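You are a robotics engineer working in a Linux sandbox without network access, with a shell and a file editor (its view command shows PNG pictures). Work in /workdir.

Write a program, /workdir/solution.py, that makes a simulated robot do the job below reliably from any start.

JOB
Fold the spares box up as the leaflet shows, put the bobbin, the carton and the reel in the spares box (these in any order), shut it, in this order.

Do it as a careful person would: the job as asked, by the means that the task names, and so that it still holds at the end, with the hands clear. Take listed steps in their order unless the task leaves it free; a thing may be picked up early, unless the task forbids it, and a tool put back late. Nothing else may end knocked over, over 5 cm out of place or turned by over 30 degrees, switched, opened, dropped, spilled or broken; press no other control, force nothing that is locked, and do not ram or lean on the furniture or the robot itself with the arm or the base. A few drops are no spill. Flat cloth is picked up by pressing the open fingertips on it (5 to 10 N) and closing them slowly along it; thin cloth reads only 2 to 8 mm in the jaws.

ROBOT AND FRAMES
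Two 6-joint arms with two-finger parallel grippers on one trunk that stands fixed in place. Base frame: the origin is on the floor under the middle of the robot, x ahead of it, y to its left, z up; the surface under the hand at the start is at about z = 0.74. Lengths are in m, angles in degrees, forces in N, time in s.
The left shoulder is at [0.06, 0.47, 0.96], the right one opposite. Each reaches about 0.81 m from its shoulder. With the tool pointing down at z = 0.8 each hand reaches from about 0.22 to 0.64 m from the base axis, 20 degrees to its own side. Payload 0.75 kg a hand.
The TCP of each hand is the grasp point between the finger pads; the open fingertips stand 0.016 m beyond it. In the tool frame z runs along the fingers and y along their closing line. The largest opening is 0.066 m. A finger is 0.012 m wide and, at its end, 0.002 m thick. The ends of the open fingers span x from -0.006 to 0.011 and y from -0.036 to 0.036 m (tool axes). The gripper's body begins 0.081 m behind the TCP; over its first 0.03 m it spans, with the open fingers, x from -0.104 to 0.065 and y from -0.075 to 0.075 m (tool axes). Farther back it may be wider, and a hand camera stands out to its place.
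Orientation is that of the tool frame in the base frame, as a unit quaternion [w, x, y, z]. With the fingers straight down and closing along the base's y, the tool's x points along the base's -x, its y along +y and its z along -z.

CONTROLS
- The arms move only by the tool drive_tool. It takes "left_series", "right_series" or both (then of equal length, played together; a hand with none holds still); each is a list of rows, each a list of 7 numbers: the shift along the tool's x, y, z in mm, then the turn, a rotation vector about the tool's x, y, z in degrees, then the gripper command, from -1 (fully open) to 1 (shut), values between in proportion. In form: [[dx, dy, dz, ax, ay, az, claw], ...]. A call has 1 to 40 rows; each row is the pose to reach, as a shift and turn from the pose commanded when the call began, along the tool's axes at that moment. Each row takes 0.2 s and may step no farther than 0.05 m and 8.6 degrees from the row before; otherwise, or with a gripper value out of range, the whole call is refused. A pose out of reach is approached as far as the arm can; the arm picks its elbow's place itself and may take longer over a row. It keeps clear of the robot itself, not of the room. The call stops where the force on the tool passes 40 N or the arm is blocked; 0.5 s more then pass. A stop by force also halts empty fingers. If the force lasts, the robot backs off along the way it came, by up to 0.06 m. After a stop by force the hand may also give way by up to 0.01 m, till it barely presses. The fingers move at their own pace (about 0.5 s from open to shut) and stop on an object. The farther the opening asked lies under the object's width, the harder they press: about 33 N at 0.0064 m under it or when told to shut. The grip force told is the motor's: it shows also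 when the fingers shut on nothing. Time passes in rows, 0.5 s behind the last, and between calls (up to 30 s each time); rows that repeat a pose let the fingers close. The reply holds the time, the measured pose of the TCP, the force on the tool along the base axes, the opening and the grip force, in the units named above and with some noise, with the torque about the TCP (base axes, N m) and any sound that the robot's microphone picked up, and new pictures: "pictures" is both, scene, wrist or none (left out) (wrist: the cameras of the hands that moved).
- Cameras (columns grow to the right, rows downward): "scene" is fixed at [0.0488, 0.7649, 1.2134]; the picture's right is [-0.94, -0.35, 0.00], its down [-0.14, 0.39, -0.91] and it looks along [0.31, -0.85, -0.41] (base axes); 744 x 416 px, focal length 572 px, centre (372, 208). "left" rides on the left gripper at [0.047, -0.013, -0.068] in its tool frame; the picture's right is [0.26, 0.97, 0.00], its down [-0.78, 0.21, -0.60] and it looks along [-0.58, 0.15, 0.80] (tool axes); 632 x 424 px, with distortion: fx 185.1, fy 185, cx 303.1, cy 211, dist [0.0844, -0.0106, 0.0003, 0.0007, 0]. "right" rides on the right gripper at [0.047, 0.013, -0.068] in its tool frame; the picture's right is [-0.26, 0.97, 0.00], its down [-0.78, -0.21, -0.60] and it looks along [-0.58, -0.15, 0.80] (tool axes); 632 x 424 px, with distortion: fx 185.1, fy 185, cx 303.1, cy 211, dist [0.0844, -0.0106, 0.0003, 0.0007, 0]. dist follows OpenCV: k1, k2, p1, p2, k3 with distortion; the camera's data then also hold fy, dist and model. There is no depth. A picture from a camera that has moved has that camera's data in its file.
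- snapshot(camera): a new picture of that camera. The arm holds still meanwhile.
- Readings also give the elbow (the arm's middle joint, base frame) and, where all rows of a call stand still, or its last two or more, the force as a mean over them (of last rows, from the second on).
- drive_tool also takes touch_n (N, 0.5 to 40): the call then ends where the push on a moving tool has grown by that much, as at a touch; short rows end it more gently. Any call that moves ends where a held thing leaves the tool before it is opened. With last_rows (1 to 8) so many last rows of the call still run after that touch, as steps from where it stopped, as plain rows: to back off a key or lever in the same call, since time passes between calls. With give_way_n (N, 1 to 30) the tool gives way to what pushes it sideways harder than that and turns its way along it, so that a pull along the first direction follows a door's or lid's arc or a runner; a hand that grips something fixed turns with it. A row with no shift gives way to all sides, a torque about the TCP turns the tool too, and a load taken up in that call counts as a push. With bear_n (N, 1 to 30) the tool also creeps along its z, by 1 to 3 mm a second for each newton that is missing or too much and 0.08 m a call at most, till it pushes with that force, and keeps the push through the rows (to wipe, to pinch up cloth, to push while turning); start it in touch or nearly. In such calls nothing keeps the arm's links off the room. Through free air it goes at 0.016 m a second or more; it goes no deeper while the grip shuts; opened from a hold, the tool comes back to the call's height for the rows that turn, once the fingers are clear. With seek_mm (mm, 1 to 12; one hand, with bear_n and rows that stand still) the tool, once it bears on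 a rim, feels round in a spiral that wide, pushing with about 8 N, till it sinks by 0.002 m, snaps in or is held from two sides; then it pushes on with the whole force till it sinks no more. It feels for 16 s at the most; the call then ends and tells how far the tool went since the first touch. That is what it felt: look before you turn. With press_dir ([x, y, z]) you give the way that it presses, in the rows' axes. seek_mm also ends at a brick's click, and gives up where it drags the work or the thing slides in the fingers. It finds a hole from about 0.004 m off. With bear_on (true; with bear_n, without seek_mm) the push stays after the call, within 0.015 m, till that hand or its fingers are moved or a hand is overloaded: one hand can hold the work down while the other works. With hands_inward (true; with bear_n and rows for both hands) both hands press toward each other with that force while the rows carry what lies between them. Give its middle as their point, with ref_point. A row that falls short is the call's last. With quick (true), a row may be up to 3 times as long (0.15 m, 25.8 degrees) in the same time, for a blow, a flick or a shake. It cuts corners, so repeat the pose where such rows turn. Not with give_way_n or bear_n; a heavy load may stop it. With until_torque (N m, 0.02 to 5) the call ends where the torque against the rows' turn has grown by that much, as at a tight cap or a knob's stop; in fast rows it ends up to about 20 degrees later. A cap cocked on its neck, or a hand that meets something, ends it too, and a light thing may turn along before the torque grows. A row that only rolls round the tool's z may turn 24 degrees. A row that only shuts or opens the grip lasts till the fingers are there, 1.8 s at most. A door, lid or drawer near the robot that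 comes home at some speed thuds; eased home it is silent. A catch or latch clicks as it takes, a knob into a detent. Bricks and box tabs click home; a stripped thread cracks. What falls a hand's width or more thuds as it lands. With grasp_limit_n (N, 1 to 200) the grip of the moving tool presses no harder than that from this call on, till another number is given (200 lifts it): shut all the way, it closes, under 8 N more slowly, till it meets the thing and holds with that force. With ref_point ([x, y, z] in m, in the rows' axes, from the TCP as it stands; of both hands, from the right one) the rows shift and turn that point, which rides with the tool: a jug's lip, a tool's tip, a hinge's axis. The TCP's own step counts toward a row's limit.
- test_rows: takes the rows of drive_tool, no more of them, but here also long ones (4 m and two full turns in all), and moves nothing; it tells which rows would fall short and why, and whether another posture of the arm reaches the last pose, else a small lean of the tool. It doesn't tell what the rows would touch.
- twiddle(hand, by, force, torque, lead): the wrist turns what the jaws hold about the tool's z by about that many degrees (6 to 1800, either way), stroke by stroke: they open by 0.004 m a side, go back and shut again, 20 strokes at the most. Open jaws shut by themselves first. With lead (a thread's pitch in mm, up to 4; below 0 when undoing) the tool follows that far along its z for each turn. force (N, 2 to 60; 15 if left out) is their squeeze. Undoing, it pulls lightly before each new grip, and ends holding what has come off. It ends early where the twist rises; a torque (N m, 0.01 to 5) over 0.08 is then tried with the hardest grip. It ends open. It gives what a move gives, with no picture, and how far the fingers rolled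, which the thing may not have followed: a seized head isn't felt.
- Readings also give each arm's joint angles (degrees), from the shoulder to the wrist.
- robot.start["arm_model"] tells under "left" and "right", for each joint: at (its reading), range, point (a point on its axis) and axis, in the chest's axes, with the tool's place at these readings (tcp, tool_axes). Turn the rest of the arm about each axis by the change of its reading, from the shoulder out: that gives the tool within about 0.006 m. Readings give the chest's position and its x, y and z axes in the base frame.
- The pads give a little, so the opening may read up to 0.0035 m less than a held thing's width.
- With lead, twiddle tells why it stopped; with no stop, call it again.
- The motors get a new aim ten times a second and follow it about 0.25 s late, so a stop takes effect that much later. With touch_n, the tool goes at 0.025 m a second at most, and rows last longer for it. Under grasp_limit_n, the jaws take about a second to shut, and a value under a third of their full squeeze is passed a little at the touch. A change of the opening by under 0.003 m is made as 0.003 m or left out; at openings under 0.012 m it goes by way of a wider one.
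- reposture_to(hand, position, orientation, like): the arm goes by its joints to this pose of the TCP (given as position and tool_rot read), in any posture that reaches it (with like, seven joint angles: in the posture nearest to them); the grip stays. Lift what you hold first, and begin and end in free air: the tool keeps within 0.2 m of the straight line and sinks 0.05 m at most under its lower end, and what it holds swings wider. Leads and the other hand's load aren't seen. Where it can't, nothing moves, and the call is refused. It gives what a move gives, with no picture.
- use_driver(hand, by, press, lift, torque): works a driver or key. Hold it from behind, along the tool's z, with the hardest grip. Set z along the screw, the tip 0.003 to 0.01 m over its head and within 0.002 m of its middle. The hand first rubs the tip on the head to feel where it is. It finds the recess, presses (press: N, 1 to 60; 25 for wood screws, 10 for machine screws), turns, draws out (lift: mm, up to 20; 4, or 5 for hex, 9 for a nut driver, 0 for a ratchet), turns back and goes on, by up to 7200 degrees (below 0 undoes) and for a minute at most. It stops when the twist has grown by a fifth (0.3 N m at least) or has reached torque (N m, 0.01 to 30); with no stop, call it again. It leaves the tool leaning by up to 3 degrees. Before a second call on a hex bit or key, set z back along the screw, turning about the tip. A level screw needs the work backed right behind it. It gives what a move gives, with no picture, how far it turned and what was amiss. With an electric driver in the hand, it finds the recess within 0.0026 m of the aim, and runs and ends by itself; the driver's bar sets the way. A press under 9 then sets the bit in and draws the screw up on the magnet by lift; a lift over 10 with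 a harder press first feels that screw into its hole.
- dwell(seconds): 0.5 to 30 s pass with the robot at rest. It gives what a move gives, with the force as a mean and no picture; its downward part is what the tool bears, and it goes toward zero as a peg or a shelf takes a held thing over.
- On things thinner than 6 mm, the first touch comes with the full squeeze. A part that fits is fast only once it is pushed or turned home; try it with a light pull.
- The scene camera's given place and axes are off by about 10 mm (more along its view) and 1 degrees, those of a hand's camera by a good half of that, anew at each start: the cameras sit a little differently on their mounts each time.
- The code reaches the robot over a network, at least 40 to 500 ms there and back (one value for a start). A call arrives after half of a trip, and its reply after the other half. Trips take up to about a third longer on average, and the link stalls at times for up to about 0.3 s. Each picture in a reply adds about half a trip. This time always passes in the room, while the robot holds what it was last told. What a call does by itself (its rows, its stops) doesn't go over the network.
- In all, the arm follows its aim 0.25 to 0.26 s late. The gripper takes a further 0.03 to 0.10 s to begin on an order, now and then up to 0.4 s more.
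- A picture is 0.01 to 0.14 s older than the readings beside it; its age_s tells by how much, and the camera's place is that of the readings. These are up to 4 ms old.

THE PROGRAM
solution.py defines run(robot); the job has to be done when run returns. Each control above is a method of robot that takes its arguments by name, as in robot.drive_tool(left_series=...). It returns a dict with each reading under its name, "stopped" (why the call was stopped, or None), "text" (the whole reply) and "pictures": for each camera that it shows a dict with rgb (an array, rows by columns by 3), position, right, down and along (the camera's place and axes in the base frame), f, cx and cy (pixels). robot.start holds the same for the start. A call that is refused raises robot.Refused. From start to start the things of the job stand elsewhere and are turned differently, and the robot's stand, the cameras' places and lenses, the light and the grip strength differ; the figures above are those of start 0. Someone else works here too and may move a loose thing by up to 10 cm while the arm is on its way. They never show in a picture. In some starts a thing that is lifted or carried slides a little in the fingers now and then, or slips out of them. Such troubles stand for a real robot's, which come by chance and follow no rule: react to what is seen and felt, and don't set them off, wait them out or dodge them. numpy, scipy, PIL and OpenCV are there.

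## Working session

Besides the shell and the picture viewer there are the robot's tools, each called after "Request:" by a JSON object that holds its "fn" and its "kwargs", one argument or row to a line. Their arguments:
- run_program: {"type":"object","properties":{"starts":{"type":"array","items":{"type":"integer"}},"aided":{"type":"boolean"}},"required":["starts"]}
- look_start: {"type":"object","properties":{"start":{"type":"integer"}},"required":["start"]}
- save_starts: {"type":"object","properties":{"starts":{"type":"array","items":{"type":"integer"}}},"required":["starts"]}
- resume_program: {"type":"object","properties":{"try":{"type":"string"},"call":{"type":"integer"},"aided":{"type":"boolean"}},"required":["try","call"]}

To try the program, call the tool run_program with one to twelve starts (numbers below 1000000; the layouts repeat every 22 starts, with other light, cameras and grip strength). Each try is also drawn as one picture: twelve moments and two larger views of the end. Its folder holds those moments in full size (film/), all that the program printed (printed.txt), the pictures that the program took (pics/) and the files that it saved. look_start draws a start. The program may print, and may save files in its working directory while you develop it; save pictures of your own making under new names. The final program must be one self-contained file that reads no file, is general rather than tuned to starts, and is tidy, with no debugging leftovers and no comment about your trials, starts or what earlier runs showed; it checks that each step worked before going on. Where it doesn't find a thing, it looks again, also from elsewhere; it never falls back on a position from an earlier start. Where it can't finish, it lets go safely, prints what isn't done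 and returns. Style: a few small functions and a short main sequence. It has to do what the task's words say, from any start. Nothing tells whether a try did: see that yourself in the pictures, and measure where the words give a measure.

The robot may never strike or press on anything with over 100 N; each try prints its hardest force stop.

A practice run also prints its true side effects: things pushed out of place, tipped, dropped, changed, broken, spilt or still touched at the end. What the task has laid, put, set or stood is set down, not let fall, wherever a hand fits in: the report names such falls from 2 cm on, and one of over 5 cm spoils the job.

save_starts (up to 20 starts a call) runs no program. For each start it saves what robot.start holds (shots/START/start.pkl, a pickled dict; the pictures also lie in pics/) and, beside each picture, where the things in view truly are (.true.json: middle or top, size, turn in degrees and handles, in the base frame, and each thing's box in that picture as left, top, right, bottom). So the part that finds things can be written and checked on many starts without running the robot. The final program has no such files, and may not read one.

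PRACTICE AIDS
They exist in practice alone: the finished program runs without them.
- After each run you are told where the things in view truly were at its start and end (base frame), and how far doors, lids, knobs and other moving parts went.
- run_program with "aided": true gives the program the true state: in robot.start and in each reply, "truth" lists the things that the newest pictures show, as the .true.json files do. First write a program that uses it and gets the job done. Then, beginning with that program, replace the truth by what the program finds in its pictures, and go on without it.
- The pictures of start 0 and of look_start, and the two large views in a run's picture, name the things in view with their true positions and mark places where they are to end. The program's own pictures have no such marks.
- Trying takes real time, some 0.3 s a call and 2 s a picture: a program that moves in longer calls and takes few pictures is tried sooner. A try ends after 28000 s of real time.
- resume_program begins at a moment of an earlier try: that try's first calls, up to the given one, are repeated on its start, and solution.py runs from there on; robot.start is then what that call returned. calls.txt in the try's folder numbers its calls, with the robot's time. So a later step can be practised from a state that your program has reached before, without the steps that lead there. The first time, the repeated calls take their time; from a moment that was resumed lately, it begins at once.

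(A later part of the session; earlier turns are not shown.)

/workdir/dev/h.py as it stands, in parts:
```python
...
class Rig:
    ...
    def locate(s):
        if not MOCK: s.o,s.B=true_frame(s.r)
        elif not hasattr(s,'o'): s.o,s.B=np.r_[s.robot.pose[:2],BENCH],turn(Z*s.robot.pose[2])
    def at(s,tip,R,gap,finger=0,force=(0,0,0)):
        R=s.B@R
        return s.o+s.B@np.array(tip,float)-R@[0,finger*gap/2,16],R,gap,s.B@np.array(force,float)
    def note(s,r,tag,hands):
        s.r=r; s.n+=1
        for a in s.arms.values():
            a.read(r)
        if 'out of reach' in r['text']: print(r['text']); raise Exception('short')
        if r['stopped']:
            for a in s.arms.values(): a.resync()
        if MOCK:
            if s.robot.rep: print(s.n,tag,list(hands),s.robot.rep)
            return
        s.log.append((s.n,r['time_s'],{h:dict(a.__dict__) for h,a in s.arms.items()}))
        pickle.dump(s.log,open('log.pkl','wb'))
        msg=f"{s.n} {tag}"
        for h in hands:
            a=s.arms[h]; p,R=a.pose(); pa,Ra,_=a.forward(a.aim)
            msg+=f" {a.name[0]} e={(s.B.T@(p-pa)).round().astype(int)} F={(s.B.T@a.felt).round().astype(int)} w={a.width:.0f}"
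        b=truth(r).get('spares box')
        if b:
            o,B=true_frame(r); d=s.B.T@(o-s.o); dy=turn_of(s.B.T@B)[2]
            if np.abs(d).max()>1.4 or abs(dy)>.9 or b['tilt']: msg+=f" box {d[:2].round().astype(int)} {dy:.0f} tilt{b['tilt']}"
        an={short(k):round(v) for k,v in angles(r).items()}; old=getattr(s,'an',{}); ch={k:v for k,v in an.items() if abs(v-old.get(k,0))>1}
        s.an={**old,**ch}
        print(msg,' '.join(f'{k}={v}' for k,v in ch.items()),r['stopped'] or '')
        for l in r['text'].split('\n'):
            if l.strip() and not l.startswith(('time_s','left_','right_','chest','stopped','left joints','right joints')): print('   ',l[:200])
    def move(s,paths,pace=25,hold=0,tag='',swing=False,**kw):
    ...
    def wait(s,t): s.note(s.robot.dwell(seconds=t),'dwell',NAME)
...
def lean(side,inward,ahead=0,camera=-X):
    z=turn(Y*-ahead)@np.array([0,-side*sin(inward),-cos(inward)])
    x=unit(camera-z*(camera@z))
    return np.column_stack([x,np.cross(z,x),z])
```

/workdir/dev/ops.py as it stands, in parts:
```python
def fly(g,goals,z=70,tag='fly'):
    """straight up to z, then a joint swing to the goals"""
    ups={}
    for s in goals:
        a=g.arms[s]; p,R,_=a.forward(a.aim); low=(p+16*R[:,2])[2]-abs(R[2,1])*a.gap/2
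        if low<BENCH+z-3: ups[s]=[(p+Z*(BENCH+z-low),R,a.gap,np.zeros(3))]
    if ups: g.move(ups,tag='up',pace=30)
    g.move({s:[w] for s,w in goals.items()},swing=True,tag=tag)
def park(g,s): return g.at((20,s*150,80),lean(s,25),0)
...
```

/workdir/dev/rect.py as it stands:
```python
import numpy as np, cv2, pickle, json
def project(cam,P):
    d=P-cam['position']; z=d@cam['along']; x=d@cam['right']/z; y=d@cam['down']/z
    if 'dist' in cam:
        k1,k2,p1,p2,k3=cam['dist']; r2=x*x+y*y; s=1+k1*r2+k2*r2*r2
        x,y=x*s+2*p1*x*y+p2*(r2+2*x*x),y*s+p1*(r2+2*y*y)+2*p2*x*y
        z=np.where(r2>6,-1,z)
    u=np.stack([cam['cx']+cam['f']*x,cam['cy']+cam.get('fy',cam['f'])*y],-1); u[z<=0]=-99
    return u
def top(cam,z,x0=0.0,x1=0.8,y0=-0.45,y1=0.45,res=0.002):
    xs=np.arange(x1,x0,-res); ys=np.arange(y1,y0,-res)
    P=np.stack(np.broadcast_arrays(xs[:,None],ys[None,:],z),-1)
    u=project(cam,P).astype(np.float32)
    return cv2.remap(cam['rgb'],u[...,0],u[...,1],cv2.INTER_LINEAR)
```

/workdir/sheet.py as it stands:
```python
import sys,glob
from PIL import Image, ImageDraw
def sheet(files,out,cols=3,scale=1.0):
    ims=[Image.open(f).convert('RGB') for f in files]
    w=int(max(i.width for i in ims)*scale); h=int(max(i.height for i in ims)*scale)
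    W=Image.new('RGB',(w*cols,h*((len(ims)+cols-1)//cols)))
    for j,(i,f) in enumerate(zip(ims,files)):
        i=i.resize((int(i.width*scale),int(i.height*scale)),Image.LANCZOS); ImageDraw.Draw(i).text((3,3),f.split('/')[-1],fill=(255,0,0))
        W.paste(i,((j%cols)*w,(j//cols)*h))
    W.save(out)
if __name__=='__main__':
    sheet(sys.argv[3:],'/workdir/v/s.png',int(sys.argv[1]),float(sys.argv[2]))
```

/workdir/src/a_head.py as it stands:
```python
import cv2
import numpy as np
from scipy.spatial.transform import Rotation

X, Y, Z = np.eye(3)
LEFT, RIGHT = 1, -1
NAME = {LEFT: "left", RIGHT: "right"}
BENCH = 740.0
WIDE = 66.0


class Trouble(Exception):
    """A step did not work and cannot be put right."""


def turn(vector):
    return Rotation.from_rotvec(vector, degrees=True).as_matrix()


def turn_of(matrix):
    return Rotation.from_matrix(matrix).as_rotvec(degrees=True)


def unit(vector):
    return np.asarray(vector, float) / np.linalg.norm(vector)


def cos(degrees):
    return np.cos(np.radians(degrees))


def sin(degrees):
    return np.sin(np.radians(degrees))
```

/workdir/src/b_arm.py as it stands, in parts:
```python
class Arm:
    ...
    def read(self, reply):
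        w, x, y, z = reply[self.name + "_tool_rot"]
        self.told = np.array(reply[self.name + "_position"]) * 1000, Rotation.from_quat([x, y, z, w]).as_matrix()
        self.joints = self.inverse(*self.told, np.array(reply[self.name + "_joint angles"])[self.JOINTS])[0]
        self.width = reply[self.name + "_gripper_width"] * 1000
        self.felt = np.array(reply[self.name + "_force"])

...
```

Request:
{"fn": "resume_program", "kwargs": {
  "try": "034_start20",
  "call": 118,
  "aided": true
}}

```text
start 20: the program crashed; ended at 350 s after 30 calls; force stops 1, the hardest at 40 N; side effects: spares front is still touched; spares roll is still touched; spares lid is still touched; spares right dust is still touched; picture: runs/035_start20/film.png
truly, at the start (base frame, m): spares box middle [0.359, 0.026, 0.741], turned -101.0 degrees; bobbin middle [0.453, 0.191, 0.749], turned -82.0 degrees; spares box inside top [0.361, 0.025, 0.743], turned -101.0 degrees; carton middle [0.53, 0.168, 0.748], turned 8.0 degrees; reel middle [0.463, -0.172, 0.749], turned -161.0 degrees; spares box left side middle [0.378, 0.123, 0.741], turned to -0.0 degrees (shut 90.0, open 0.0); spares box left front ear middle [0.288, 0.14, 0.741], turned to -0.0 degrees (shut 90.0, open 0.0); spares box left back ear middle [0.465, 0.106, 0.741], turned to 0.0 degrees (shut 90.0, open 0.0); spares box right side middle [0.341, -0.072, 0.741], turned to -0.0 degrees (shut 90.0, open 0.0); spares box front wall middle [0.272, 0.042, 0.741], turned to -0.0 degrees (shut 90.0, open 0.0); spares box right back ear middle [0.428, -0.088, 0.741], turned to 0.0 degrees (shut 90.0, open 0.0); spares box back wall middle [0.447, 0.009, 0.741], turned to -0.0 degrees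 (shut 90.0, open 0.0); spares box right front ear middle [0.251, -0.055, 0.741], turned to -0.0 degrees (shut 90.0, open 0.0); spares box wall top middle [0.246, 0.047, 0.741], turned to -0.0 degrees (shut 90.0, open 0.0); spares box left lid wing middle [0.549, 0.08, 0.741], turned to 0.0 degrees (shut 90.0, open 0.0); spares box inner wall middle [0.221, 0.052, 0.741], turned to 0.0 degrees (shut 90.0, open 0.0)
truly, at the end (base frame, m): spares box middle [0.259, 0.039, 0.748], turned -103.0 degrees; bobbin middle [0.453, 0.191, 0.749], turned -82.0 degrees; spares box inside top [0.261, 0.039, 0.75], turned -103.0 degrees; carton middle [0.53, 0.168, 0.748], turned 8.0 degrees; reel middle [0.461, -0.165, 0.749], turned -162.0 degrees; spares box wall top middle [0.194, 0.054, 0.787], turned to 84.6 degrees (shut 90.0, open 0.0); spares box right lid wing middle [0.264, -0.031, 0.852], turned to 106.5 degrees (shut 90.0, open 0.0); spares box right back ear middle [0.296, -0.024, 0.776], turned to 115.1 degrees (shut 90.0, open 0.0); spares box front wall middle [0.192, 0.055, 0.764], turned to 90.6 degrees (shut 90.0, open 0.0); spares box lid middle [0.294, 0.031, 0.856], turned to 16.3 degrees (shut 90.0, open 0.0); spares box back wall middle [0.321, 0.025, 0.777], turned to 91.7 degrees (shut 90.0, open 0.0); spares box right side middle [0.24, -0.035, 0.771], turned to 89.3 degrees (shut 90.0, open 0.0); spares box left side middle [0.274, 0.114, 0.771], turned to 89.7 degrees (shut 90.0, open 0.0); spares box left lid wing middle [0.294, 0.102, 0.852], turned to 100.8 degrees (shut 90.0, open 0.0); spares box lid flap middle [0.252, 0.041, 0.911], turned to 68.1 degrees (shut 90.0, open 0.0); spares box left back ear middle [0.319, 0.081, 0.776], turned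 to 116.1 degrees (shut 90.0, open 0.0)
truly, parts that move: spares box left side turns from 90 (shut) to 0 (open) degrees: -0 at the start, -0 to 90.5 on the way, 89.7 at the end; spares box left front ear turns from 90 (shut) to 0 (open) degrees: -0 at the start, -0 to -0 on the way, -0 at the end; spares box left back ear turns from 90 (shut) to 0 (open) degrees: 0 at the start, 0 to 172 on the way, 116.1 at the end; spares box right side turns from 90 (shut) to 0 (open) degrees: -0 at the start, -0 to 91.7 on the way, 89.3 at the end; spares box front wall turns from 90 (shut) to 0 (open) degrees: -0 at the start, -0 to 90.6 on the way, 90.6 at the end; spares box right back ear turns from 90 (shut) to 0 (open) degrees: 0 at the start, 0 to 115.1 on the way, 115.1 at the end; spares box back wall turns from 90 (shut) to 0 (open) degrees: -0 at the start, -0.1 to 91.7 on the way, 91.7 at the end; spares box right front ear turns from 90 (shut) to 0 (open) degrees: -0 at the start, -0 to 90.5 on the way, 89.6 at the end
 so far: 1, the hardest at 40 N
144 lid r e=[12 -6  4] F=[ 9 -6  0] w=0 box [1 1] 2 tilt19 RBE=93 
    stops so far: 1, the hardest at 40 N
145 lid r e=[16 -7  6] F=[ 9 -7  2] w=0 box [1 1] 2 tilt20  
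    stops so far: 1, the hardest at 40 N
146 unpin l e=[-2  0 -1] F=[-1  7  1] w=0 box [-92  42] -16 tilt4 lid=3 RBE=87 FW=89 BW=59 
    stops so far: 1, the hardest at 40 N
147 lid r e=[26 -5  0] F=[22  1 -3] w=0 box [-6  4] 1 tilt2 RLW=103 RBE=108 lid=15 BW=91 FW=91 LF=64 LBE=109 
    stops so far: 1, the hardest at 40 N
time_s: 349.7
left_position: [0.1971, 0.0559, 0.8219]
left_tool_rot: [0.23, 0.101, 0.959, -0.131]
left_force: [3.4, -7.7, -2.1]
left_moment: [0.12, 0.02, 0.18]
left_gripper_width: 0.0
left_grasp_force: 25.1
left_joint angles: [81.3, 20.6, 0.0, 118.3, -51.1, 28.0, 112.4]
left_elbow: [0.084, 0.3101, 1.22]
left hand out of reach, approached as far as the arm can: row 15 (row 15: the arm would meet the robot's body; short by 0.004 m and 1.0 degrees)
right_position: [0.3135, -0.0311, 0.8296]
right_tool_rot: [0.041, 0.167, 0.944, 0.281]
right_force: [17.1, -0.5, 1.4]
right_moment: [0.02, -0.19, 0.17]
right_gripper_width: 0.0
right_grasp_force: 26.0
right_joint angles: [56.8, 25.8, 0.0, 108.0, 30.3, 16.3, 49.9]
right_elbow: [0.1611, -0.3158, 1.2041]
left joints allow a turn about the tool's z of: [0.0, 0.0]
chest position: [-0.0001, -0.0002, 0.9598]
chest axes: [[1.0, 0.0, 0.0], [0.0, 1.0, 0.0], [0.0, 0.0, 1.0]]
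stops so far: 1, the hardest at 40 N
Traceback (most recent call last):
  File "solution.py", line 435, in run
    for p in ((-75,10,63),(-65,10,58),(-56,10,54)): g.move({-s:[front(g,-s,*p)]},pace=6,tag='tuck',pictures='both')
                                                    ~~~~~~^^^^^^^^^^^^^^^^^^^^^^^^^^^^^^^^^^^^^^^^^^^^^^^^^^^^^^^^^
  File "solution.py", line 216, in move
    s.note(s.robot.drive_tool(**{NAME[h]+'_series':s.arms[h].rows(v[i:i+40]) for h,v in plans.items()},**kw),tag,paths)
    ~~~~~~^^^^^^^^^^^^^^^^^^^^^^^^^^^^^^^^^^^^^^^^^^^^^^^^^^^^^^^^^^^^^^^^^^^^^^^^^^^^^^^^^^^^^^^^^^^^^^^^^^^^^^^^^^^^^
  File "solution.py", line 188, in note
    if 'out of reach' in r['text']: print(r['text']); raise Exception('short')
                                                      ^^^^^^^^^^^^^^^^^^^^^^^^
Exception: short
```

```bash
cd /workdir && grep -v "stops so far" runs/035_start20/printed.txt | head -30 | cut -c1-220
```

```text
119 fly l e=[ 0  1 -2] F=[ 2 -4 -1] w=0 r e=[-3  1 -2] F=[ 5  6 -2] w=0 LS=90 RBE=82 LBE=95 WT=88 IW=91 FW=89 RLW=100 RS=89 RFE=90 LLW=101 
120 hold l e=[ 3 -2  8] F=[-2  3 29] w=0 box [0 3] -0 tilt11  
121 ear r e=[0 0 0] F=[ 2 -1  1] w=0 box [-9 -1] -5 tilt10 RBE=111 IW=94 WT=85 stopped in row 14 (right hand): the force on the tool passed its limit at 40 N (the readings are from after the stop); the commanded pose is 
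122 off r e=[-2  2 -5] F=[ 0 -1 -4] w=0 box [-10   5] -3 tilt0 RBE=82 RS=92 
123 up l e=[0 1 2] F=[ 0  1 -4] w=0 box [-10   6] -3 tilt0  
124 fly l e=[-1 -2  5] F=[ 3 -4 -3] w=0 r e=[0 3 1] F=[ 3  4 -2] w=0 box [-10   6] -3 tilt0  
125 fly l e=[ 0 -1  2] F=[-1  7  1] w=36 r e=[-2  3  1] F=[-3 -5  1] w=36 box [-10   6] -3 tilt0  
126 grip l e=[1 0 0] F=[-1 -2  8] w=2 r e=[-1  4  0] F=[-1 -6  5] w=2  
127 carry l e=[ 1 -2  0] F=[-2  6  2] w=2 r e=[-1  2  0] F=[-3 -5  3] w=2  
128 tilt l e=[-1  0 -2] F=[-10   9   2] w=2 r e=[0 0 0] F=[-6 -8  4] w=2 box [39  1] -0 tilt66 RS=90 RBE=88 BW=64 lid=2 
129 dwell l e=[ 0  0 -2] F=[-5  7  1] w=2 r e=[ 0  0 -1] F=[-3 -6  3] w=2 box [39  1] -1 tilt66  
130 level l e=[-1  0  1] F=[ 1 -1  1] w=2 r e=[-2  4  0] F=[-1  0  5] w=2 box [-2  1] 0 tilt0 RBE=84 BW=30 lid=0 
131 carry l e=[ 0 -2  0] F=[-4  6  4] w=2 r e=[-2  2  0] F=[-4 -6  2] w=2 box [-2 -1] 0 tilt0 LF=68 
132 off l e=[ 1 -2 -2] F=[ 0  1 -4] w=30 r e=[-2  2 -4] F=[ 0 -1 -3] w=30 box [-2 -1] 0 tilt0  
133 fly r e=[-3  1 -1] F=[ 6  4 -2] w=0  
134 fly l e=[ 3 -2  2] F=[ 2 -7 -2] w=0  
135 pin l e=[0 2 1] F=[-1  1 19] w=0  
136 fly r e=[-1  0  0] F=[-6 -2  2] w=0  
137 under r e=[ 3 -2 -2] F=[-5 -6  4] w=0 box [2 2] 2 tilt0  
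138 bw r e=[-2 -2 -7] F=[ 8  2 -5] w=0 box [2 2] 2 tilt2 RBE=86 BW=50 
139 bw r e=[-1 -3 -9] F=[ 8  2 -5] w=0 box [2 2] 2 tilt3 FW=91 BW=60 
140 bw r e=[ 2 -3 -8] F=[ 9  1 -5] w=0 box [3 1] 2 tilt6 RBE=88 BW=69 
141 bw r e=[ 2 -3 -7] F=[ 9  1 -5] w=0 box [3 1] 2 tilt8 BW=85 
142 lid r e=[ 3 -4 -7] F=[ 4 -6 -4] w=0 box [3 1] 2 tilt10 RBE=90 BW=90 
143 lid r e=[ 9 -8 -3] F=[ 6 -8 -2] w=0 box [2 1] 2 tilt15  
144 lid r e=[12 -6  4] F=[ 9 -6  0] w=0 box [1 1] 2 tilt19 RBE=93 
145 lid r e=[16 -7  6] F=[ 9 -7  2] w=0 box [1 1] 2 tilt20  
146 unpin l e=[-2  0 -1] F=[-1  7  1] w=0 box [-92  42] -16 tilt4 lid=3 RBE=87 FW=89 BW=59 
147 lid r e=[26 -5  0] F=[22  1 -3] w=0 box [-6  4] 1 tilt2 RLW=103 RBE=108 lid=15 BW=91 FW=91 LF=64 LBE=109 
time_s: 349.7
```

View /workdir/runs/035_start20/film.png

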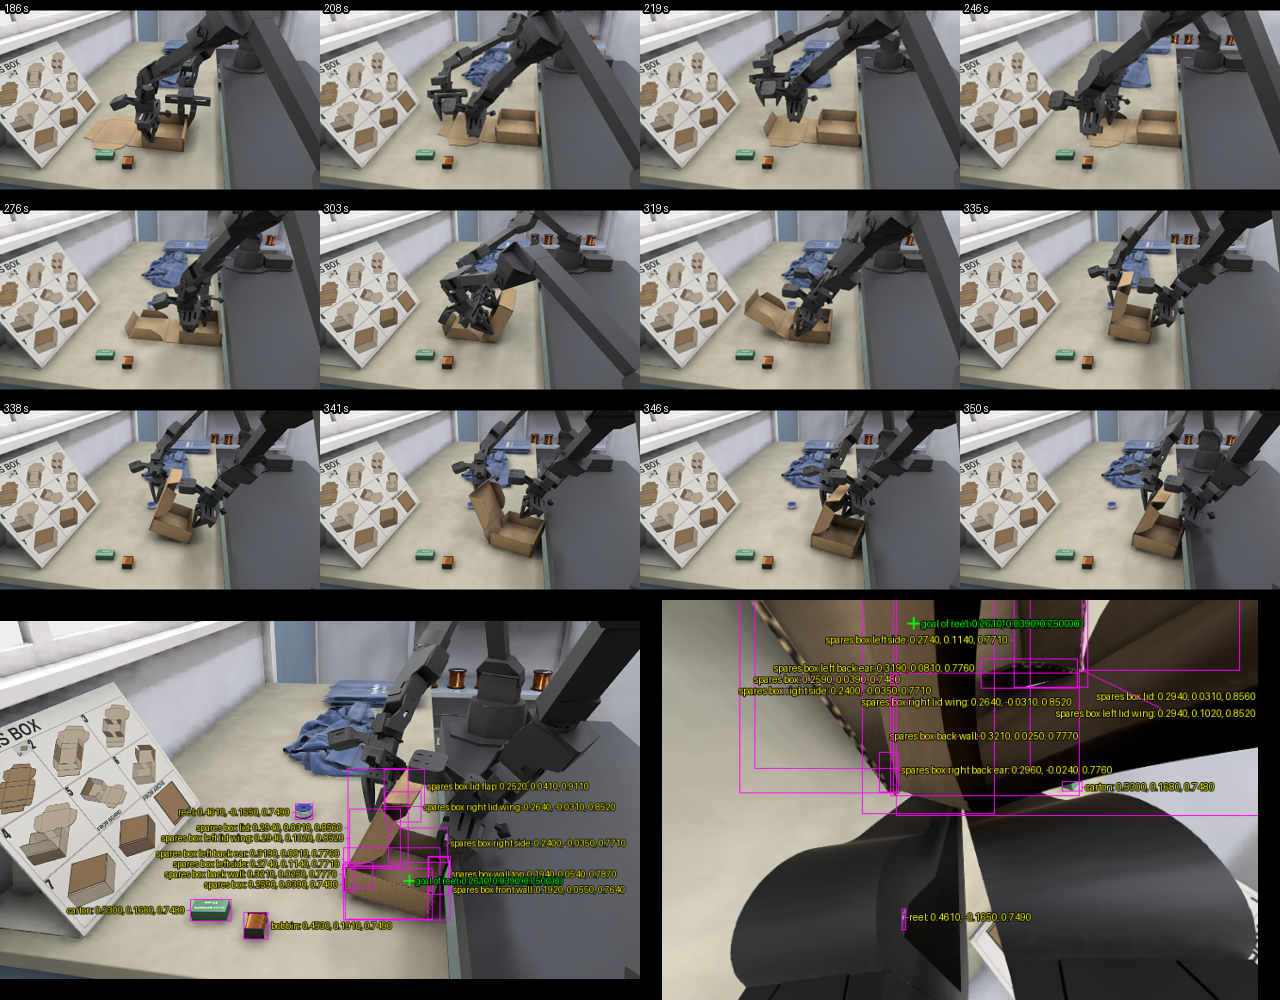

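```bash
cd /workdir && cat > dev/geo.py <<'E'
exec(open('src/a_head.py').read()+open('dev/h.py').read())
def cloud():
    P=[]
    for d in np.arange(0,80,1.):
        w0,w1=-6-.4*min(d,63),6+.31*min(d,63); t=2+.36*d
        for x in np.linspace(w0,w1,5):
            for y in np.linspace(-t,t,9): P.append((x,y,-d))
    return np.array(P)
C=cloud()
def hit(P,a,b):
    H=np.array([66.6+45.4*cos(a),1.5+45.4*sin(a)]); out=[]
    for o,t,n,w,off in ((np.array([66.6,1.5]),a,45.4,76.3,-45.4),(H,a+b,123,73,0)):
        q=P[:,[0,2]]-o; d=q@[cos(t),sin(t)]; h=q@[-sin(t),cos(t)]
        m=(d>0)&(d<n)&(np.abs(P[:,1])<w)&(h>-1.5)
        if m.any(): out.append(d[m][h[m].argmax()]+off)
    return out
def state(u,v,z,L,A):
    P=C@lean(1,L,A).T+[u,v,z]
    last=None
    for t in np.arange(20,181,.5):
        h=hit(P,min(t,90),max(t-90,0))
        if not h: return t,last
        last=np.round(h[0])
    return t,last
for p in ((160,55,14,42,0),(140,55,14,42,0),(120,55,20,42,0),(100,55,32,42,0),(85,55,50,42,0),(80,50,62,42,-5),(70,45,80,38,-10),(55,40,86,35,-10),(42,36,80,32,-5),(33,35,70,32,0),(31,35,65,32,0),(29,35,60,32,0),(27,35,55,32,0),(26,35,51,32,0)): print(p,state(*p))
E
python3 dev/geo.py
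```

```text
(160, 55, 14, 42, 0) (np.float64(41.5), np.float64(49.0))
(140, 55, 14, 42, 0) (np.float64(50.5), np.float64(35.0))
(120, 55, 20, 42, 0) (np.float64(65.5), np.float64(29.0))
(100, 55, 32, 42, 0) (np.float64(82.5), np.float64(35.0))
(85, 55, 50, 42, 0) (np.float64(94.5), np.float64(52.0))
(80, 50, 62, 42, -5) (np.float64(96.5), np.float64(75.0))
(70, 45, 80, 38, -10) (np.float64(100.5), np.float64(49.0))
(55, 40, 86, 35, -10) (np.float64(116.5), np.float64(42.0))
(42, 36, 80, 32, -5) (np.float64(135.5), np.float64(45.0))
(33, 35, 70, 32, 0) (np.float64(153.0), np.float64(45.0))
(31, 35, 65, 32, 0) (np.float64(160.0), np.float64(45.0))
(29, 35, 60, 32, 0) (np.float64(166.5), np.float64(45.0))
(27, 35, 55, 32, 0) (np.float64(173.5), np.float64(46.0))
(26, 35, 51, 32, 0) (np.float64(178.5), np.float64(47.0))
```

```bash
cd /workdir && cat > dev/e18.py <<'E'
RESUME='035_start20'
PATH=[(185,55,16,42,0),(140,55,16,42,0),(118,55,22,42,-5),(98,55,40,42,-12),(78,50,68,40,-22),(68,45,86,38,-25),(55,40,88,35,-20),(43,36,83,32,-10),(36,35,76,32,-5)]
def sweep(g,s,u,v,z,L=32,A=0,F=(0,0,0)): return g.at((u,s*v,z),lean(s,L,A),0,force=F)
def front(g,s,u,v,z,F=0): return g.at((u,s*v,z),lean(s,10,28),0,force=(0,0,-F))
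def fgrip(g,s,gap,up=0,F=0):
    R=lean(s,30,0,s*Y); return g.at(np.array([-63.2,s*42,28])-R[:,2]*up,R,gap,force=(0,0,-F))
def run(robot):
    g=Rig(robot); s=RIGHT
    fly(g,{h:park(g,h) for h in NAME}); g.locate()
    fly(g,{-s:fgrip(g,-s,36,50),s:sweep(g,s,185,130,70,42)})
    g.move({-s:[fgrip(g,-s,36),fgrip(g,-s,0),fgrip(g,-s,0,0,5)],s:[sweep(g,s,185,100,20,42),sweep(g,s,*PATH[0])]},hold=1,tag='grip')
    for p in PATH[1:6]: g.move({s:[sweep(g,s,*p)]},pace=10,tag='bw')
    g.wait(5)
    g.move({s:[sweep(g,s,*p) for p in PATH[4::-1]]},pace=15,tag='back',pictures='both')
    g.move({s:[sweep(g,s,*p) for p in PATH[1:4]]},pace=15,tag='again')
    for p in PATH[4:]: g.move({s:[sweep(g,s,*p)]},pace=8,tag='lid',pictures='scene')
    g.move({-s:[fgrip(g,-s,0),fgrip(g,-s,24),fgrip(g,-s,24,40)]},tag='unpin',pictures='both'); g.locate()
    p,R,gap,F=fgrip(g,-s,0,40)
    g.move({-s:[(p-X*35,R,0,F)]},tag='out')
    g.move({-s:[front(g,-s,-95,15,68)]},swing=True,tag='round',pictures='both')
    g.move({s:[sweep(g,s,32,35,69)]},pace=6,tag='lid',pictures='both')
    for p in ((-75,10,63),(-65,10,58),(-56,10,54)): g.move({-s:[front(g,-s,*p)]},pace=6,tag='tuck',pictures='both')
    g.move({s:[sweep(g,s,29,35,63,F=(-2,0,-3))]},pace=4,tag='lid',pictures='both')
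    g.move({s:[sweep(g,s,27,35,58,F=(-3,0,-6))],-s:[front(g,-s,-62,10,54)]},pace=4,tag='lid',pictures='both')
    g.move({-s:[front(g,-s,-75,10,58),front(g,-s,-75,10,85),front(g,-s,-40,10,85)]},tag='over',pictures='both')
    g.move({s:[sweep(g,s,25,35,50,F=(-3,0,-6))],-s:[front(g,-s,-40,10,54),front(g,-s,-40,10,51,10)]},pace=6,tag='press',hold=4,pictures='both')
    g.wait(5)
    g.move({s:[sweep(g,s,25,35,50),sweep(g,s,25,35,90)]},pace=10,tag='off',pictures='both')
    g.move({-s:[front(g,-s,-40,10,51),front(g,-s,-40,10,110)]},pace=10,tag='off',pictures='both')
    g.wait(10); g.move({-s:[front(g,-s,-40,10,112)]},pictures='both')
E
./mk src/a_head.py src/b_arm.py dev/h.py dev/ops.py dev/e18.py; python3 dev/mock.py "[(358,-10,0)]"
```

```text
== (358, -10, 0)
3 grip [1, -1]  leaf=-3
4 bw [-1]  leaf=5
10 back [-1]  leaf=-3
11 again [-1]  leaf=11
19 round [1]  trunk=12
21 tuck [1]  trunk=11
time 69
```

```bash
cd /workdir && ls v | head -50; cat dev/tops.py | head -40; python3 -c "
import json,glob
f=glob.glob('shots/20/pics/*scene.true.json')[0]; d=json.load(open(f)); print([ (t['name'],t.get('middle')) for t in (d if isinstance(d,list) else d['things'])])"
```

```text
leaf0.png
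leaf20.png
leaf7.png
s.png
s0.png
sheet0.png
sheet1.png
import sys; sys.path.insert(0,'dev')
from rect import *
ims=[]
for s in range(22):
    r=pickle.load(open(f'shots/{s}/start.pkl','rb'))
    a=top(r['pictures']['left'],0.74,0.05,0.9,-0.05,0.5,0.004); b=top(r['pictures']['right'],0.74,0.05,0.9,-0.5,0.05,0.004)
    im=np.hstack([a[:,:125],b[:,13:]]).copy()
    for x in (0.18,0.6,0.7): y=int((0.9-x)/0.004); im[y,::4]=(255,0,0)
    cv2.putText(im,str(s),(5,15),0,0.5,(255,255,0),1); ims.append(im)
ims+=[ims[0]*0]*2
cv2.imwrite('v/s.png',np.vstack([np.hstack(ims[i:i+6]) for i in range(0,24,6)])[...,::-1])
[('spares box', None), ('bobbin', None), ('spares box inside', None), ('carton', None), ('reel', None), ('spares box left side', None), ('spares box left front ear', None), ('spares box left back ear', None), ('spares box right side', None), ('spares box front wall', None), ('spares box right back ear', None), ('spares box back wall', None), ('spares box right front ear', None), ('spares box wall top', None), ('spares box left lid wing', None), ('spares box inner wall', None)]
```

Request:
{"fn": "resume_program", "kwargs": {
  "try": "035_start20",
  "call": 132,
  "aided": true
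}}

```text
start 20: the program ran to its end; ended at 399 s after 32 calls; force stops 1, the hardest at 40 N; side effects: spares front is still touched; spares inner is still touched; picture: runs/036_start20/film.png
truly, at the start (base frame, m): spares box middle [0.359, 0.026, 0.741], turned -101.0 degrees; bobbin middle [0.453, 0.191, 0.749], turned -82.0 degrees; spares box inside top [0.361, 0.025, 0.743], turned -101.0 degrees; carton middle [0.53, 0.168, 0.748], turned 8.0 degrees; reel middle [0.463, -0.172, 0.749], turned -161.0 degrees; spares box left side middle [0.378, 0.123, 0.741], turned to -0.0 degrees (shut 90.0, open 0.0); spares box left front ear middle [0.288, 0.14, 0.741], turned to -0.0 degrees (shut 90.0, open 0.0); spares box left back ear middle [0.465, 0.106, 0.741], turned to 0.0 degrees (shut 90.0, open 0.0); spares box right side middle [0.341, -0.072, 0.741], turned to -0.0 degrees (shut 90.0, open 0.0); spares box front wall middle [0.272, 0.042, 0.741], turned to -0.0 degrees (shut 90.0, open 0.0); spares box right back ear middle [0.428, -0.088, 0.741], turned to 0.0 degrees (shut 90.0, open 0.0); spares box back wall middle [0.447, 0.009, 0.741], turned to -0.0 degrees (shut 90.0, open 0.0); spares box right front ear middle [0.251, -0.055, 0.741], turned to -0.0 degrees (shut 90.0, open 0.0); spares box wall top middle [0.246, 0.047, 0.741], turned to -0.0 degrees (shut 90.0, open 0.0); spares box left lid wing middle [0.549, 0.08, 0.741], turned to 0.0 degrees (shut 90.0, open 0.0); spares box inner wall middle [0.221, 0.052, 0.741], turned to 0.0 degrees (shut 90.0, open 0.0)
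truly, at the end (base frame, m): spares box middle [0.355, 0.042, 0.802], turned -32.0 degrees; bobbin middle [0.453, 0.191, 0.749], turned -82.0 degrees; spares box inside top [0.356, 0.044, 0.803], turned -32.0 degrees; carton middle [0.53, 0.168, 0.748], turned 8.0 degrees; reel middle [0.462, -0.169, 0.749], turned -162.0 degrees; spares box left front ear middle [0.281, 0.021, 0.835], turned to 89.7 degrees (shut 90.0, open 0.0); spares box wall top middle [0.323, 0.001, 0.861], turned to 67.6 degrees (shut 90.0, open 0.0); spares box front wall middle [0.32, -0.007, 0.838], turned to 90.1 degrees (shut 90.0, open 0.0); spares box inner wall middle [0.324, -0.001, 0.84], turned to 112.3 degrees (shut 90.0, open 0.0); spares box left side middle [0.291, 0.088, 0.819], turned to 89.5 degrees (shut 90.0, open 0.0); spares box right side middle [0.421, 0.006, 0.83], turned to 89.4 degrees (shut 90.0, open 0.0); spares box left back ear middle [0.345, 0.125, 0.808], turned to 93.8 degrees (shut 90.0, open 0.0); spares box back wall middle [0.4, 0.114, 0.8], turned to 44.8 degrees (shut 90.0, open 0.0); spares box right back ear middle [0.434, 0.073, 0.814], turned to 85.8 degrees (shut 90.0, open 0.0); spares box left lid wing middle [0.361, 0.19, 0.869], turned to 100.7 degrees (shut 90.0, open 0.0); spares box lid middle [0.426, 0.163, 0.862], turned to 21.0 degrees (shut 90.0, open 0.0)
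truly, parts that move: spares box left side turns from 90 (shut) to 0 (open) degrees: -0 at the start, -0 to 90.3 on the way, 89.5 at the end; spares box left front ear turns from 90 (shut) to 0 (open) degrees: -0 at the start, -0 to 90 on the way, 89.7 at the end; spares box left back ear turns from 90 (shut) to 0 (open) degrees: 0 at the start, 0 to 95.1 on the way, 93.8 at the end; spares box right side turns from 90 (shut) to 0 (open) degrees: -0 at the start, -0 to 91.7 on the way, 89.4 at the end; spares box front wall turns from 90 (shut) to 0 (open) degrees: -0 at the start, -0 to 90.6 on the way, 90.1 at the end; spares box right back ear turns from 90 (shut) to 0 (open) degrees: 0 at the start, 0 to 111.1 on the way, 85.8 at the end; spares box back wall turns from 90 (shut) to 0 (open) degrees: -0 at the start, -0 to 90.6 on the way, 44.8 at the end; spares box right front ear turns from 90 (shut) to 0 (open) degrees: -0 at the start, -0 to -0 on the way, -0 at the end
hardest at 40 N
144 lid r e=[-1  1 -6] F=[ 0 -1 -4] w=0 box [ 0 -9] -0 tilt4 RBE=90 BW=90 lid=-4 
    stops so far: 1, the hardest at 40 N
145 lid r e=[ 0  0 -4] F=[ 1 -1 -3] w=0 box [ -2 -10] -2 tilt4 lid=7 
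    stops so far: 1, the hardest at 40 N
146 lid r e=[ 1 -1 -2] F=[ 9  4 -1] w=0 box [ -2 -10] -2 tilt3 lid=24 
    stops so far: 1, the hardest at 40 N
147 lid r e=[ 1 -1  1] F=[ 8  4 -1] w=0 box [ -3 -10] -2 tilt2 lid=40 
    stops so far: 1, the hardest at 40 N
148 lid r e=[ 1 -1  2] F=[9 4 0] w=0 box [ -3 -10] -2 tilt2 lid=52 
    stops so far: 1, the hardest at 40 N
149 unpin l e=[-1  2 -2] F=[ 3 -5 -3] w=24 box [-42   1] -34 tilt10 lid=31 FW=89 IW=94 BW=80 
    stops so far: 1, the hardest at 40 N
150 out l e=[0 1 0] F=[-7  0  2] w=9 box [-30   8] -0 tilt6 lid=28 BW=63 RBE=88 
    stops so far: 1, the hardest at 40 N
151 round l e=[-1  0  2] F=[ 6 -5 -1] w=9 box [-46  74] 91 tilt16 LFE=90 BW=46 lid=22 
    stops so far: 1, the hardest at 40 N
152 lid r e=[-1 -1 -1] F=[ 0  6 -3] w=0 box [-47  74] 91 tilt16 RBE=86 
    stops so far: 1, the hardest at 40 N
153 tuck l e=[ 0 -2  2] F=[-5  3  4] w=9 box [-27  69] 92 tilt14  
    stops so far: 1, the hardest at 40 N
154 tuck l e=[ 0 -2  2] F=[-6  3  4] w=9 box [-18  71] 92 tilt12  
    stops so far: 1, the hardest at 40 N
155 tuck l e=[ 1 -2  2] F=[-6  3  4] w=9 box [-10  72] 92 tilt10  
    stops so far: 1, the hardest at 40 N
156 lid r e=[-4 -4 -4] F=[-1  1  2] w=0 box [-10  72] 92 tilt10  
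    stops so far: 1, the hardest at 40 N
157 lid r e=[-6 -6 -9] F=[0 0 2] w=0 l e=[0 0 2] F=[ 6 -3 -2] w=9 box [-14  73] 91 tilt10  
    stops so far: 1, the hardest at 40 N
158 over l e=[-1  0  1] F=[-6  3  0] w=8 box [ 6 68] 91 tilt13 WT=79 IW=101 
    stops so far: 1, the hardest at 40 N
159 press r e=[ -5  -8 -10] F=[ 1 -1  2] w=0 l e=[-2  2 -5] F=[ 1 -1 10] w=10 box [ 2 77] 90 tilt5  
    stops so far: 1, the hardest at 40 N
160 dwell l e=[-2  2 -5] F=[ 2 -2 10] w=10 r e=[ -6  -8 -11] F=[ 1 -1  2] w=0 box [ 2 78] 90 tilt4  
    stops so far: 1, the hardest at 40 N
161 off r e=[-4  1 -1] F=[ 0 -1 -4] w=0 box [ 2 78] 90 tilt4  
    stops so far: 1, the hardest at 40 N
162 off l e=[0 2 0] F=[ 0  1 -4] w=8 box [ 4 68] 91 tilt12 WT=68 IW=112 
    stops so far: 1, the hardest at 40 N
163 dwell l e=[1 0 4] F=[ 0  0 -3] w=8 r e=[-4  4  4] F=[ 0  0 -4] w=0 box [ 5 66] 91 tilt13  
    stops so far: 1, the hardest at 40 N
164  l e=[1 0 2] F=[ 1  0 -4] w=8 box [ 5 66] 91 tilt13  
    stops so far: 1, the hardest at 40 N
```

```bash
cd /workdir && grep -v "stops so far" runs/036_start20/printed.txt | head -12 | cut -c1-220; python3 sheet.py 3 0.8 $(ls runs/036_start20/pics/*scene.png | sed -n '1,9p')
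```

```text
133 fly l e=[ 0 -1  2] F=[ 5 -4 -3] w=0 r e=[-1  2  0] F=[ 5  4 -3] w=0 RS=90 LS=90 LBE=94 RBE=84 LLW=101 RLW=100 WT=84 BW=30 FW=89 LF=68 
134 fly l e=[-3  0 -1] F=[0 0 1] w=36 r e=[-3  1 -2] F=[-6 -1  3] w=0  
135 grip l e=[ 1 -2  4] F=[-6 10 14] w=8 r e=[ 0 -2 -4] F=[-8 -7  3] w=0 box [ 3 -2] 2 tilt0  
136 bw r e=[ 3 -3 -5] F=[11  0 -3] w=0 box [ 4 -3] 2 tilt0 RBE=86 BW=44 
137 bw r e=[ 3 -6 -4] F=[10 -1 -4] w=0 box [ 4 -3] 2 tilt0 RLW=109 BW=57 lid=-3 
138 bw r e=[  3  -8 -11] F=[12 -1 -6] w=0 box [ 4 -3] 2 tilt2 RBE=88 RLW=113 BW=72 lid=-16 
139 bw r e=[  7 -11 -15] F=[ 8 -5 -9] w=0 box [ 5 -3] 3 tilt10 FW=91 RLW=117 BW=82 lid=-38 
140 bw r e=[ 11 -14 -14] F=[ 7 -7 -8] w=0 box [ 4 -6] 3 tilt14 WT=86 RLW=110 
141 dwell l e=[-3 -5  3] F=[-3  2  8] w=9 r e=[ 1  0 -3] F=[ 4  0 -4] w=0 box [ -4 -12] -3 tilt5 RLW=100 lid=0 RBE=90 BW=91 
142 back r e=[-5  1 -3] F=[-9 -4  2] w=0 box [ -1 -10] -1 tilt4 lid=-6 BW=59 RBE=88 
143 again r e=[ -4   1 -10] F=[ 8  3 -4] w=0 box [-1 -9] -1 tilt4 BW=81 lid=-2 
144 lid r e=[-1  1 -6] F=[ 0 -1 -4] w=0 box [ 0 -9] -0 tilt4 RBE=90 BW=90 lid=-4 
```

View /workdir/v/s.png

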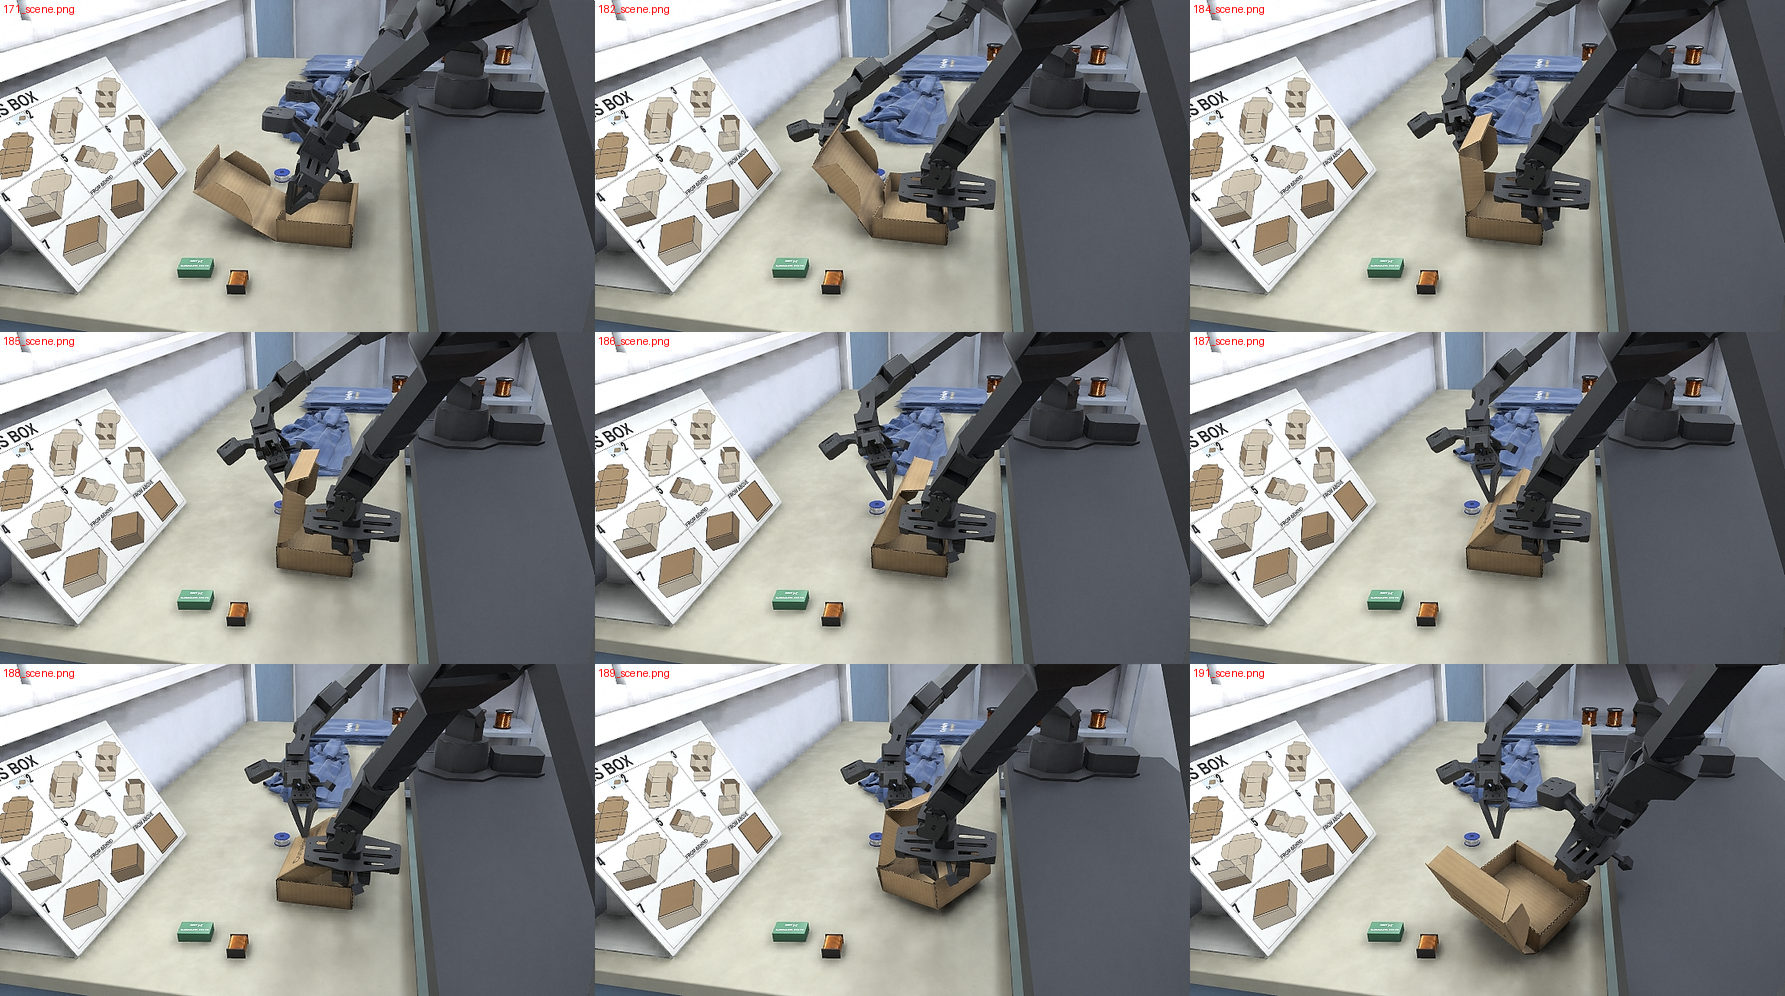

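```bash
cd /workdir && cat > dev/e18.py <<'E'
RESUME='035_start20'
UP=[(141,58,23,45,0),(131,58,43,45,-3),(115,58,61,44,-10),(95,55,73,42,-18),(74,50,78,40,-25),(66,47,79,38,-22),(57,45,77,36,-15),(47,45,71,33,-5)]
def sweep(g,s,u,v,z,L=32,A=0,F=(0,0,0)): return g.at((u,s*v,z),lean(s,L,A),0,force=F)
def front(g,s,u,z,A,F=0): return g.at((u,s*20,z),lean(s,8,A),0,force=(F/6,0,-F))
def fgrip(g,s,gap,up=0,F=0):
    R=lean(s,30,0,s*Y); return g.at(np.array([-63.2,s*42,28])-R[:,2]*up,R,gap,force=(0,0,-F))
def run(robot):
    g=Rig(robot); s=RIGHT
    fly(g,{h:park(g,h) for h in NAME}); g.locate()
    fly(g,{-s:fgrip(g,-s,36,50),s:sweep(g,s,160,125,65,45)})
    g.move({-s:[fgrip(g,-s,36),fgrip(g,-s,0),fgrip(g,-s,0,0,4)],s:[sweep(g,s,165,100,14,45)]},hold=1,tag='grip')
    g.move({s:[sweep(g,s,165,58,12,45)]},pace=12,tag='under')
    for p in UP: g.move({s:[sweep(g,s,*p)]},pace=10,tag='bw')
    g.wait(10)
    g.move({s:[sweep(g,s,57,45,77,36,-15),sweep(g,s,80,47,76,38,-25),sweep(g,s,125,50,72,40,-25)]},pace=12,tag='back',pictures='both')
    g.move({-s:[fgrip(g,-s,0),fgrip(g,-s,26),fgrip(g,-s,26,50)]},tag='off',pictures='both'); g.locate()
    fly(g,{-s:front(g,-s,-62,85,35)}); g.locate()
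    g.move({-s:[front(g,-s,-62,58,35),front(g,-s,-62,52,35,16)],s:[sweep(g,s,120,35,82,36,-25)]},hold=1,tag='pin')
    for p in ((97,35,82,36,-25),(72,35,84,36,-25),(50,35,84,34,-15),(39,35,77,32,-5)): g.move({s:[sweep(g,s,*p)]},pace=8,tag='lid',pictures='scene')
    g.move({s:[sweep(g,s,37,35,74.5)],-s:[front(g,-s,-61,51,22,16)]},pace=8,tag='tuck',pictures='both')
    g.move({s:[sweep(g,s,36,35,73)],-s:[front(g,-s,-61,50,10,16)]},pace=8,tag='tuck',pictures='both')
    g.move({s:[sweep(g,s,32,35,67,F=(-2,0,-3))],-s:[front(g,-s,-61,50,13,16)]},pace=4,tag='lid',pictures='both')
    g.move({s:[sweep(g,s,30,35,62,F=(-2,0,-5))],-s:[front(g,-s,-61,51,22,16)]},pace=4,tag='lid',pictures='both')
    g.move({s:[sweep(g,s,28,35,57,F=(-2,0,-7))],-s:[front(g,-s,-62,52,32,16)]},pace=4,tag='lid',pictures='both')
    g.move({-s:[front(g,-s,-64,53,32),front(g,-s,-75,62,32),front(g,-s,-75,85,25),front(g,-s,-40,85,20)]},tag='over',pictures='both')
    g.move({s:[sweep(g,s,26,35,50,F=(-2,0,-6))],-s:[front(g,-s,-40,55,20),front(g,-s,-40,51,20,10)]},pace=6,tag='press',hold=4,pictures='both')
    g.wait(5)
    g.move({s:[sweep(g,s,26,35,50),sweep(g,s,26,35,90)]},pace=10,tag='off',pictures='both')
    g.move({-s:[front(g,-s,-40,51,20),front(g,-s,-40,110,20)]},pace=10,tag='off',pictures='both')
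    g.wait(10); g.move({-s:[front(g,-s,-40,112,20)]},pictures='both')
E
sed -i "s/'left joints','right joints'))/'left joints','right joints','stops so'))/" dev/h.py
./mk src/a_head.py src/b_arm.py dev/h.py dev/ops.py dev/e18.py; python3 dev/mock.py "[(358,-10,0)]"
```

```text
== (358, -10, 0)
3 grip [1, -1]  leaf=13
4 under [-1]  leaf=12
17 pin [1, -1]  trunk=9
27 over [1]  trunk=9
time 74
```

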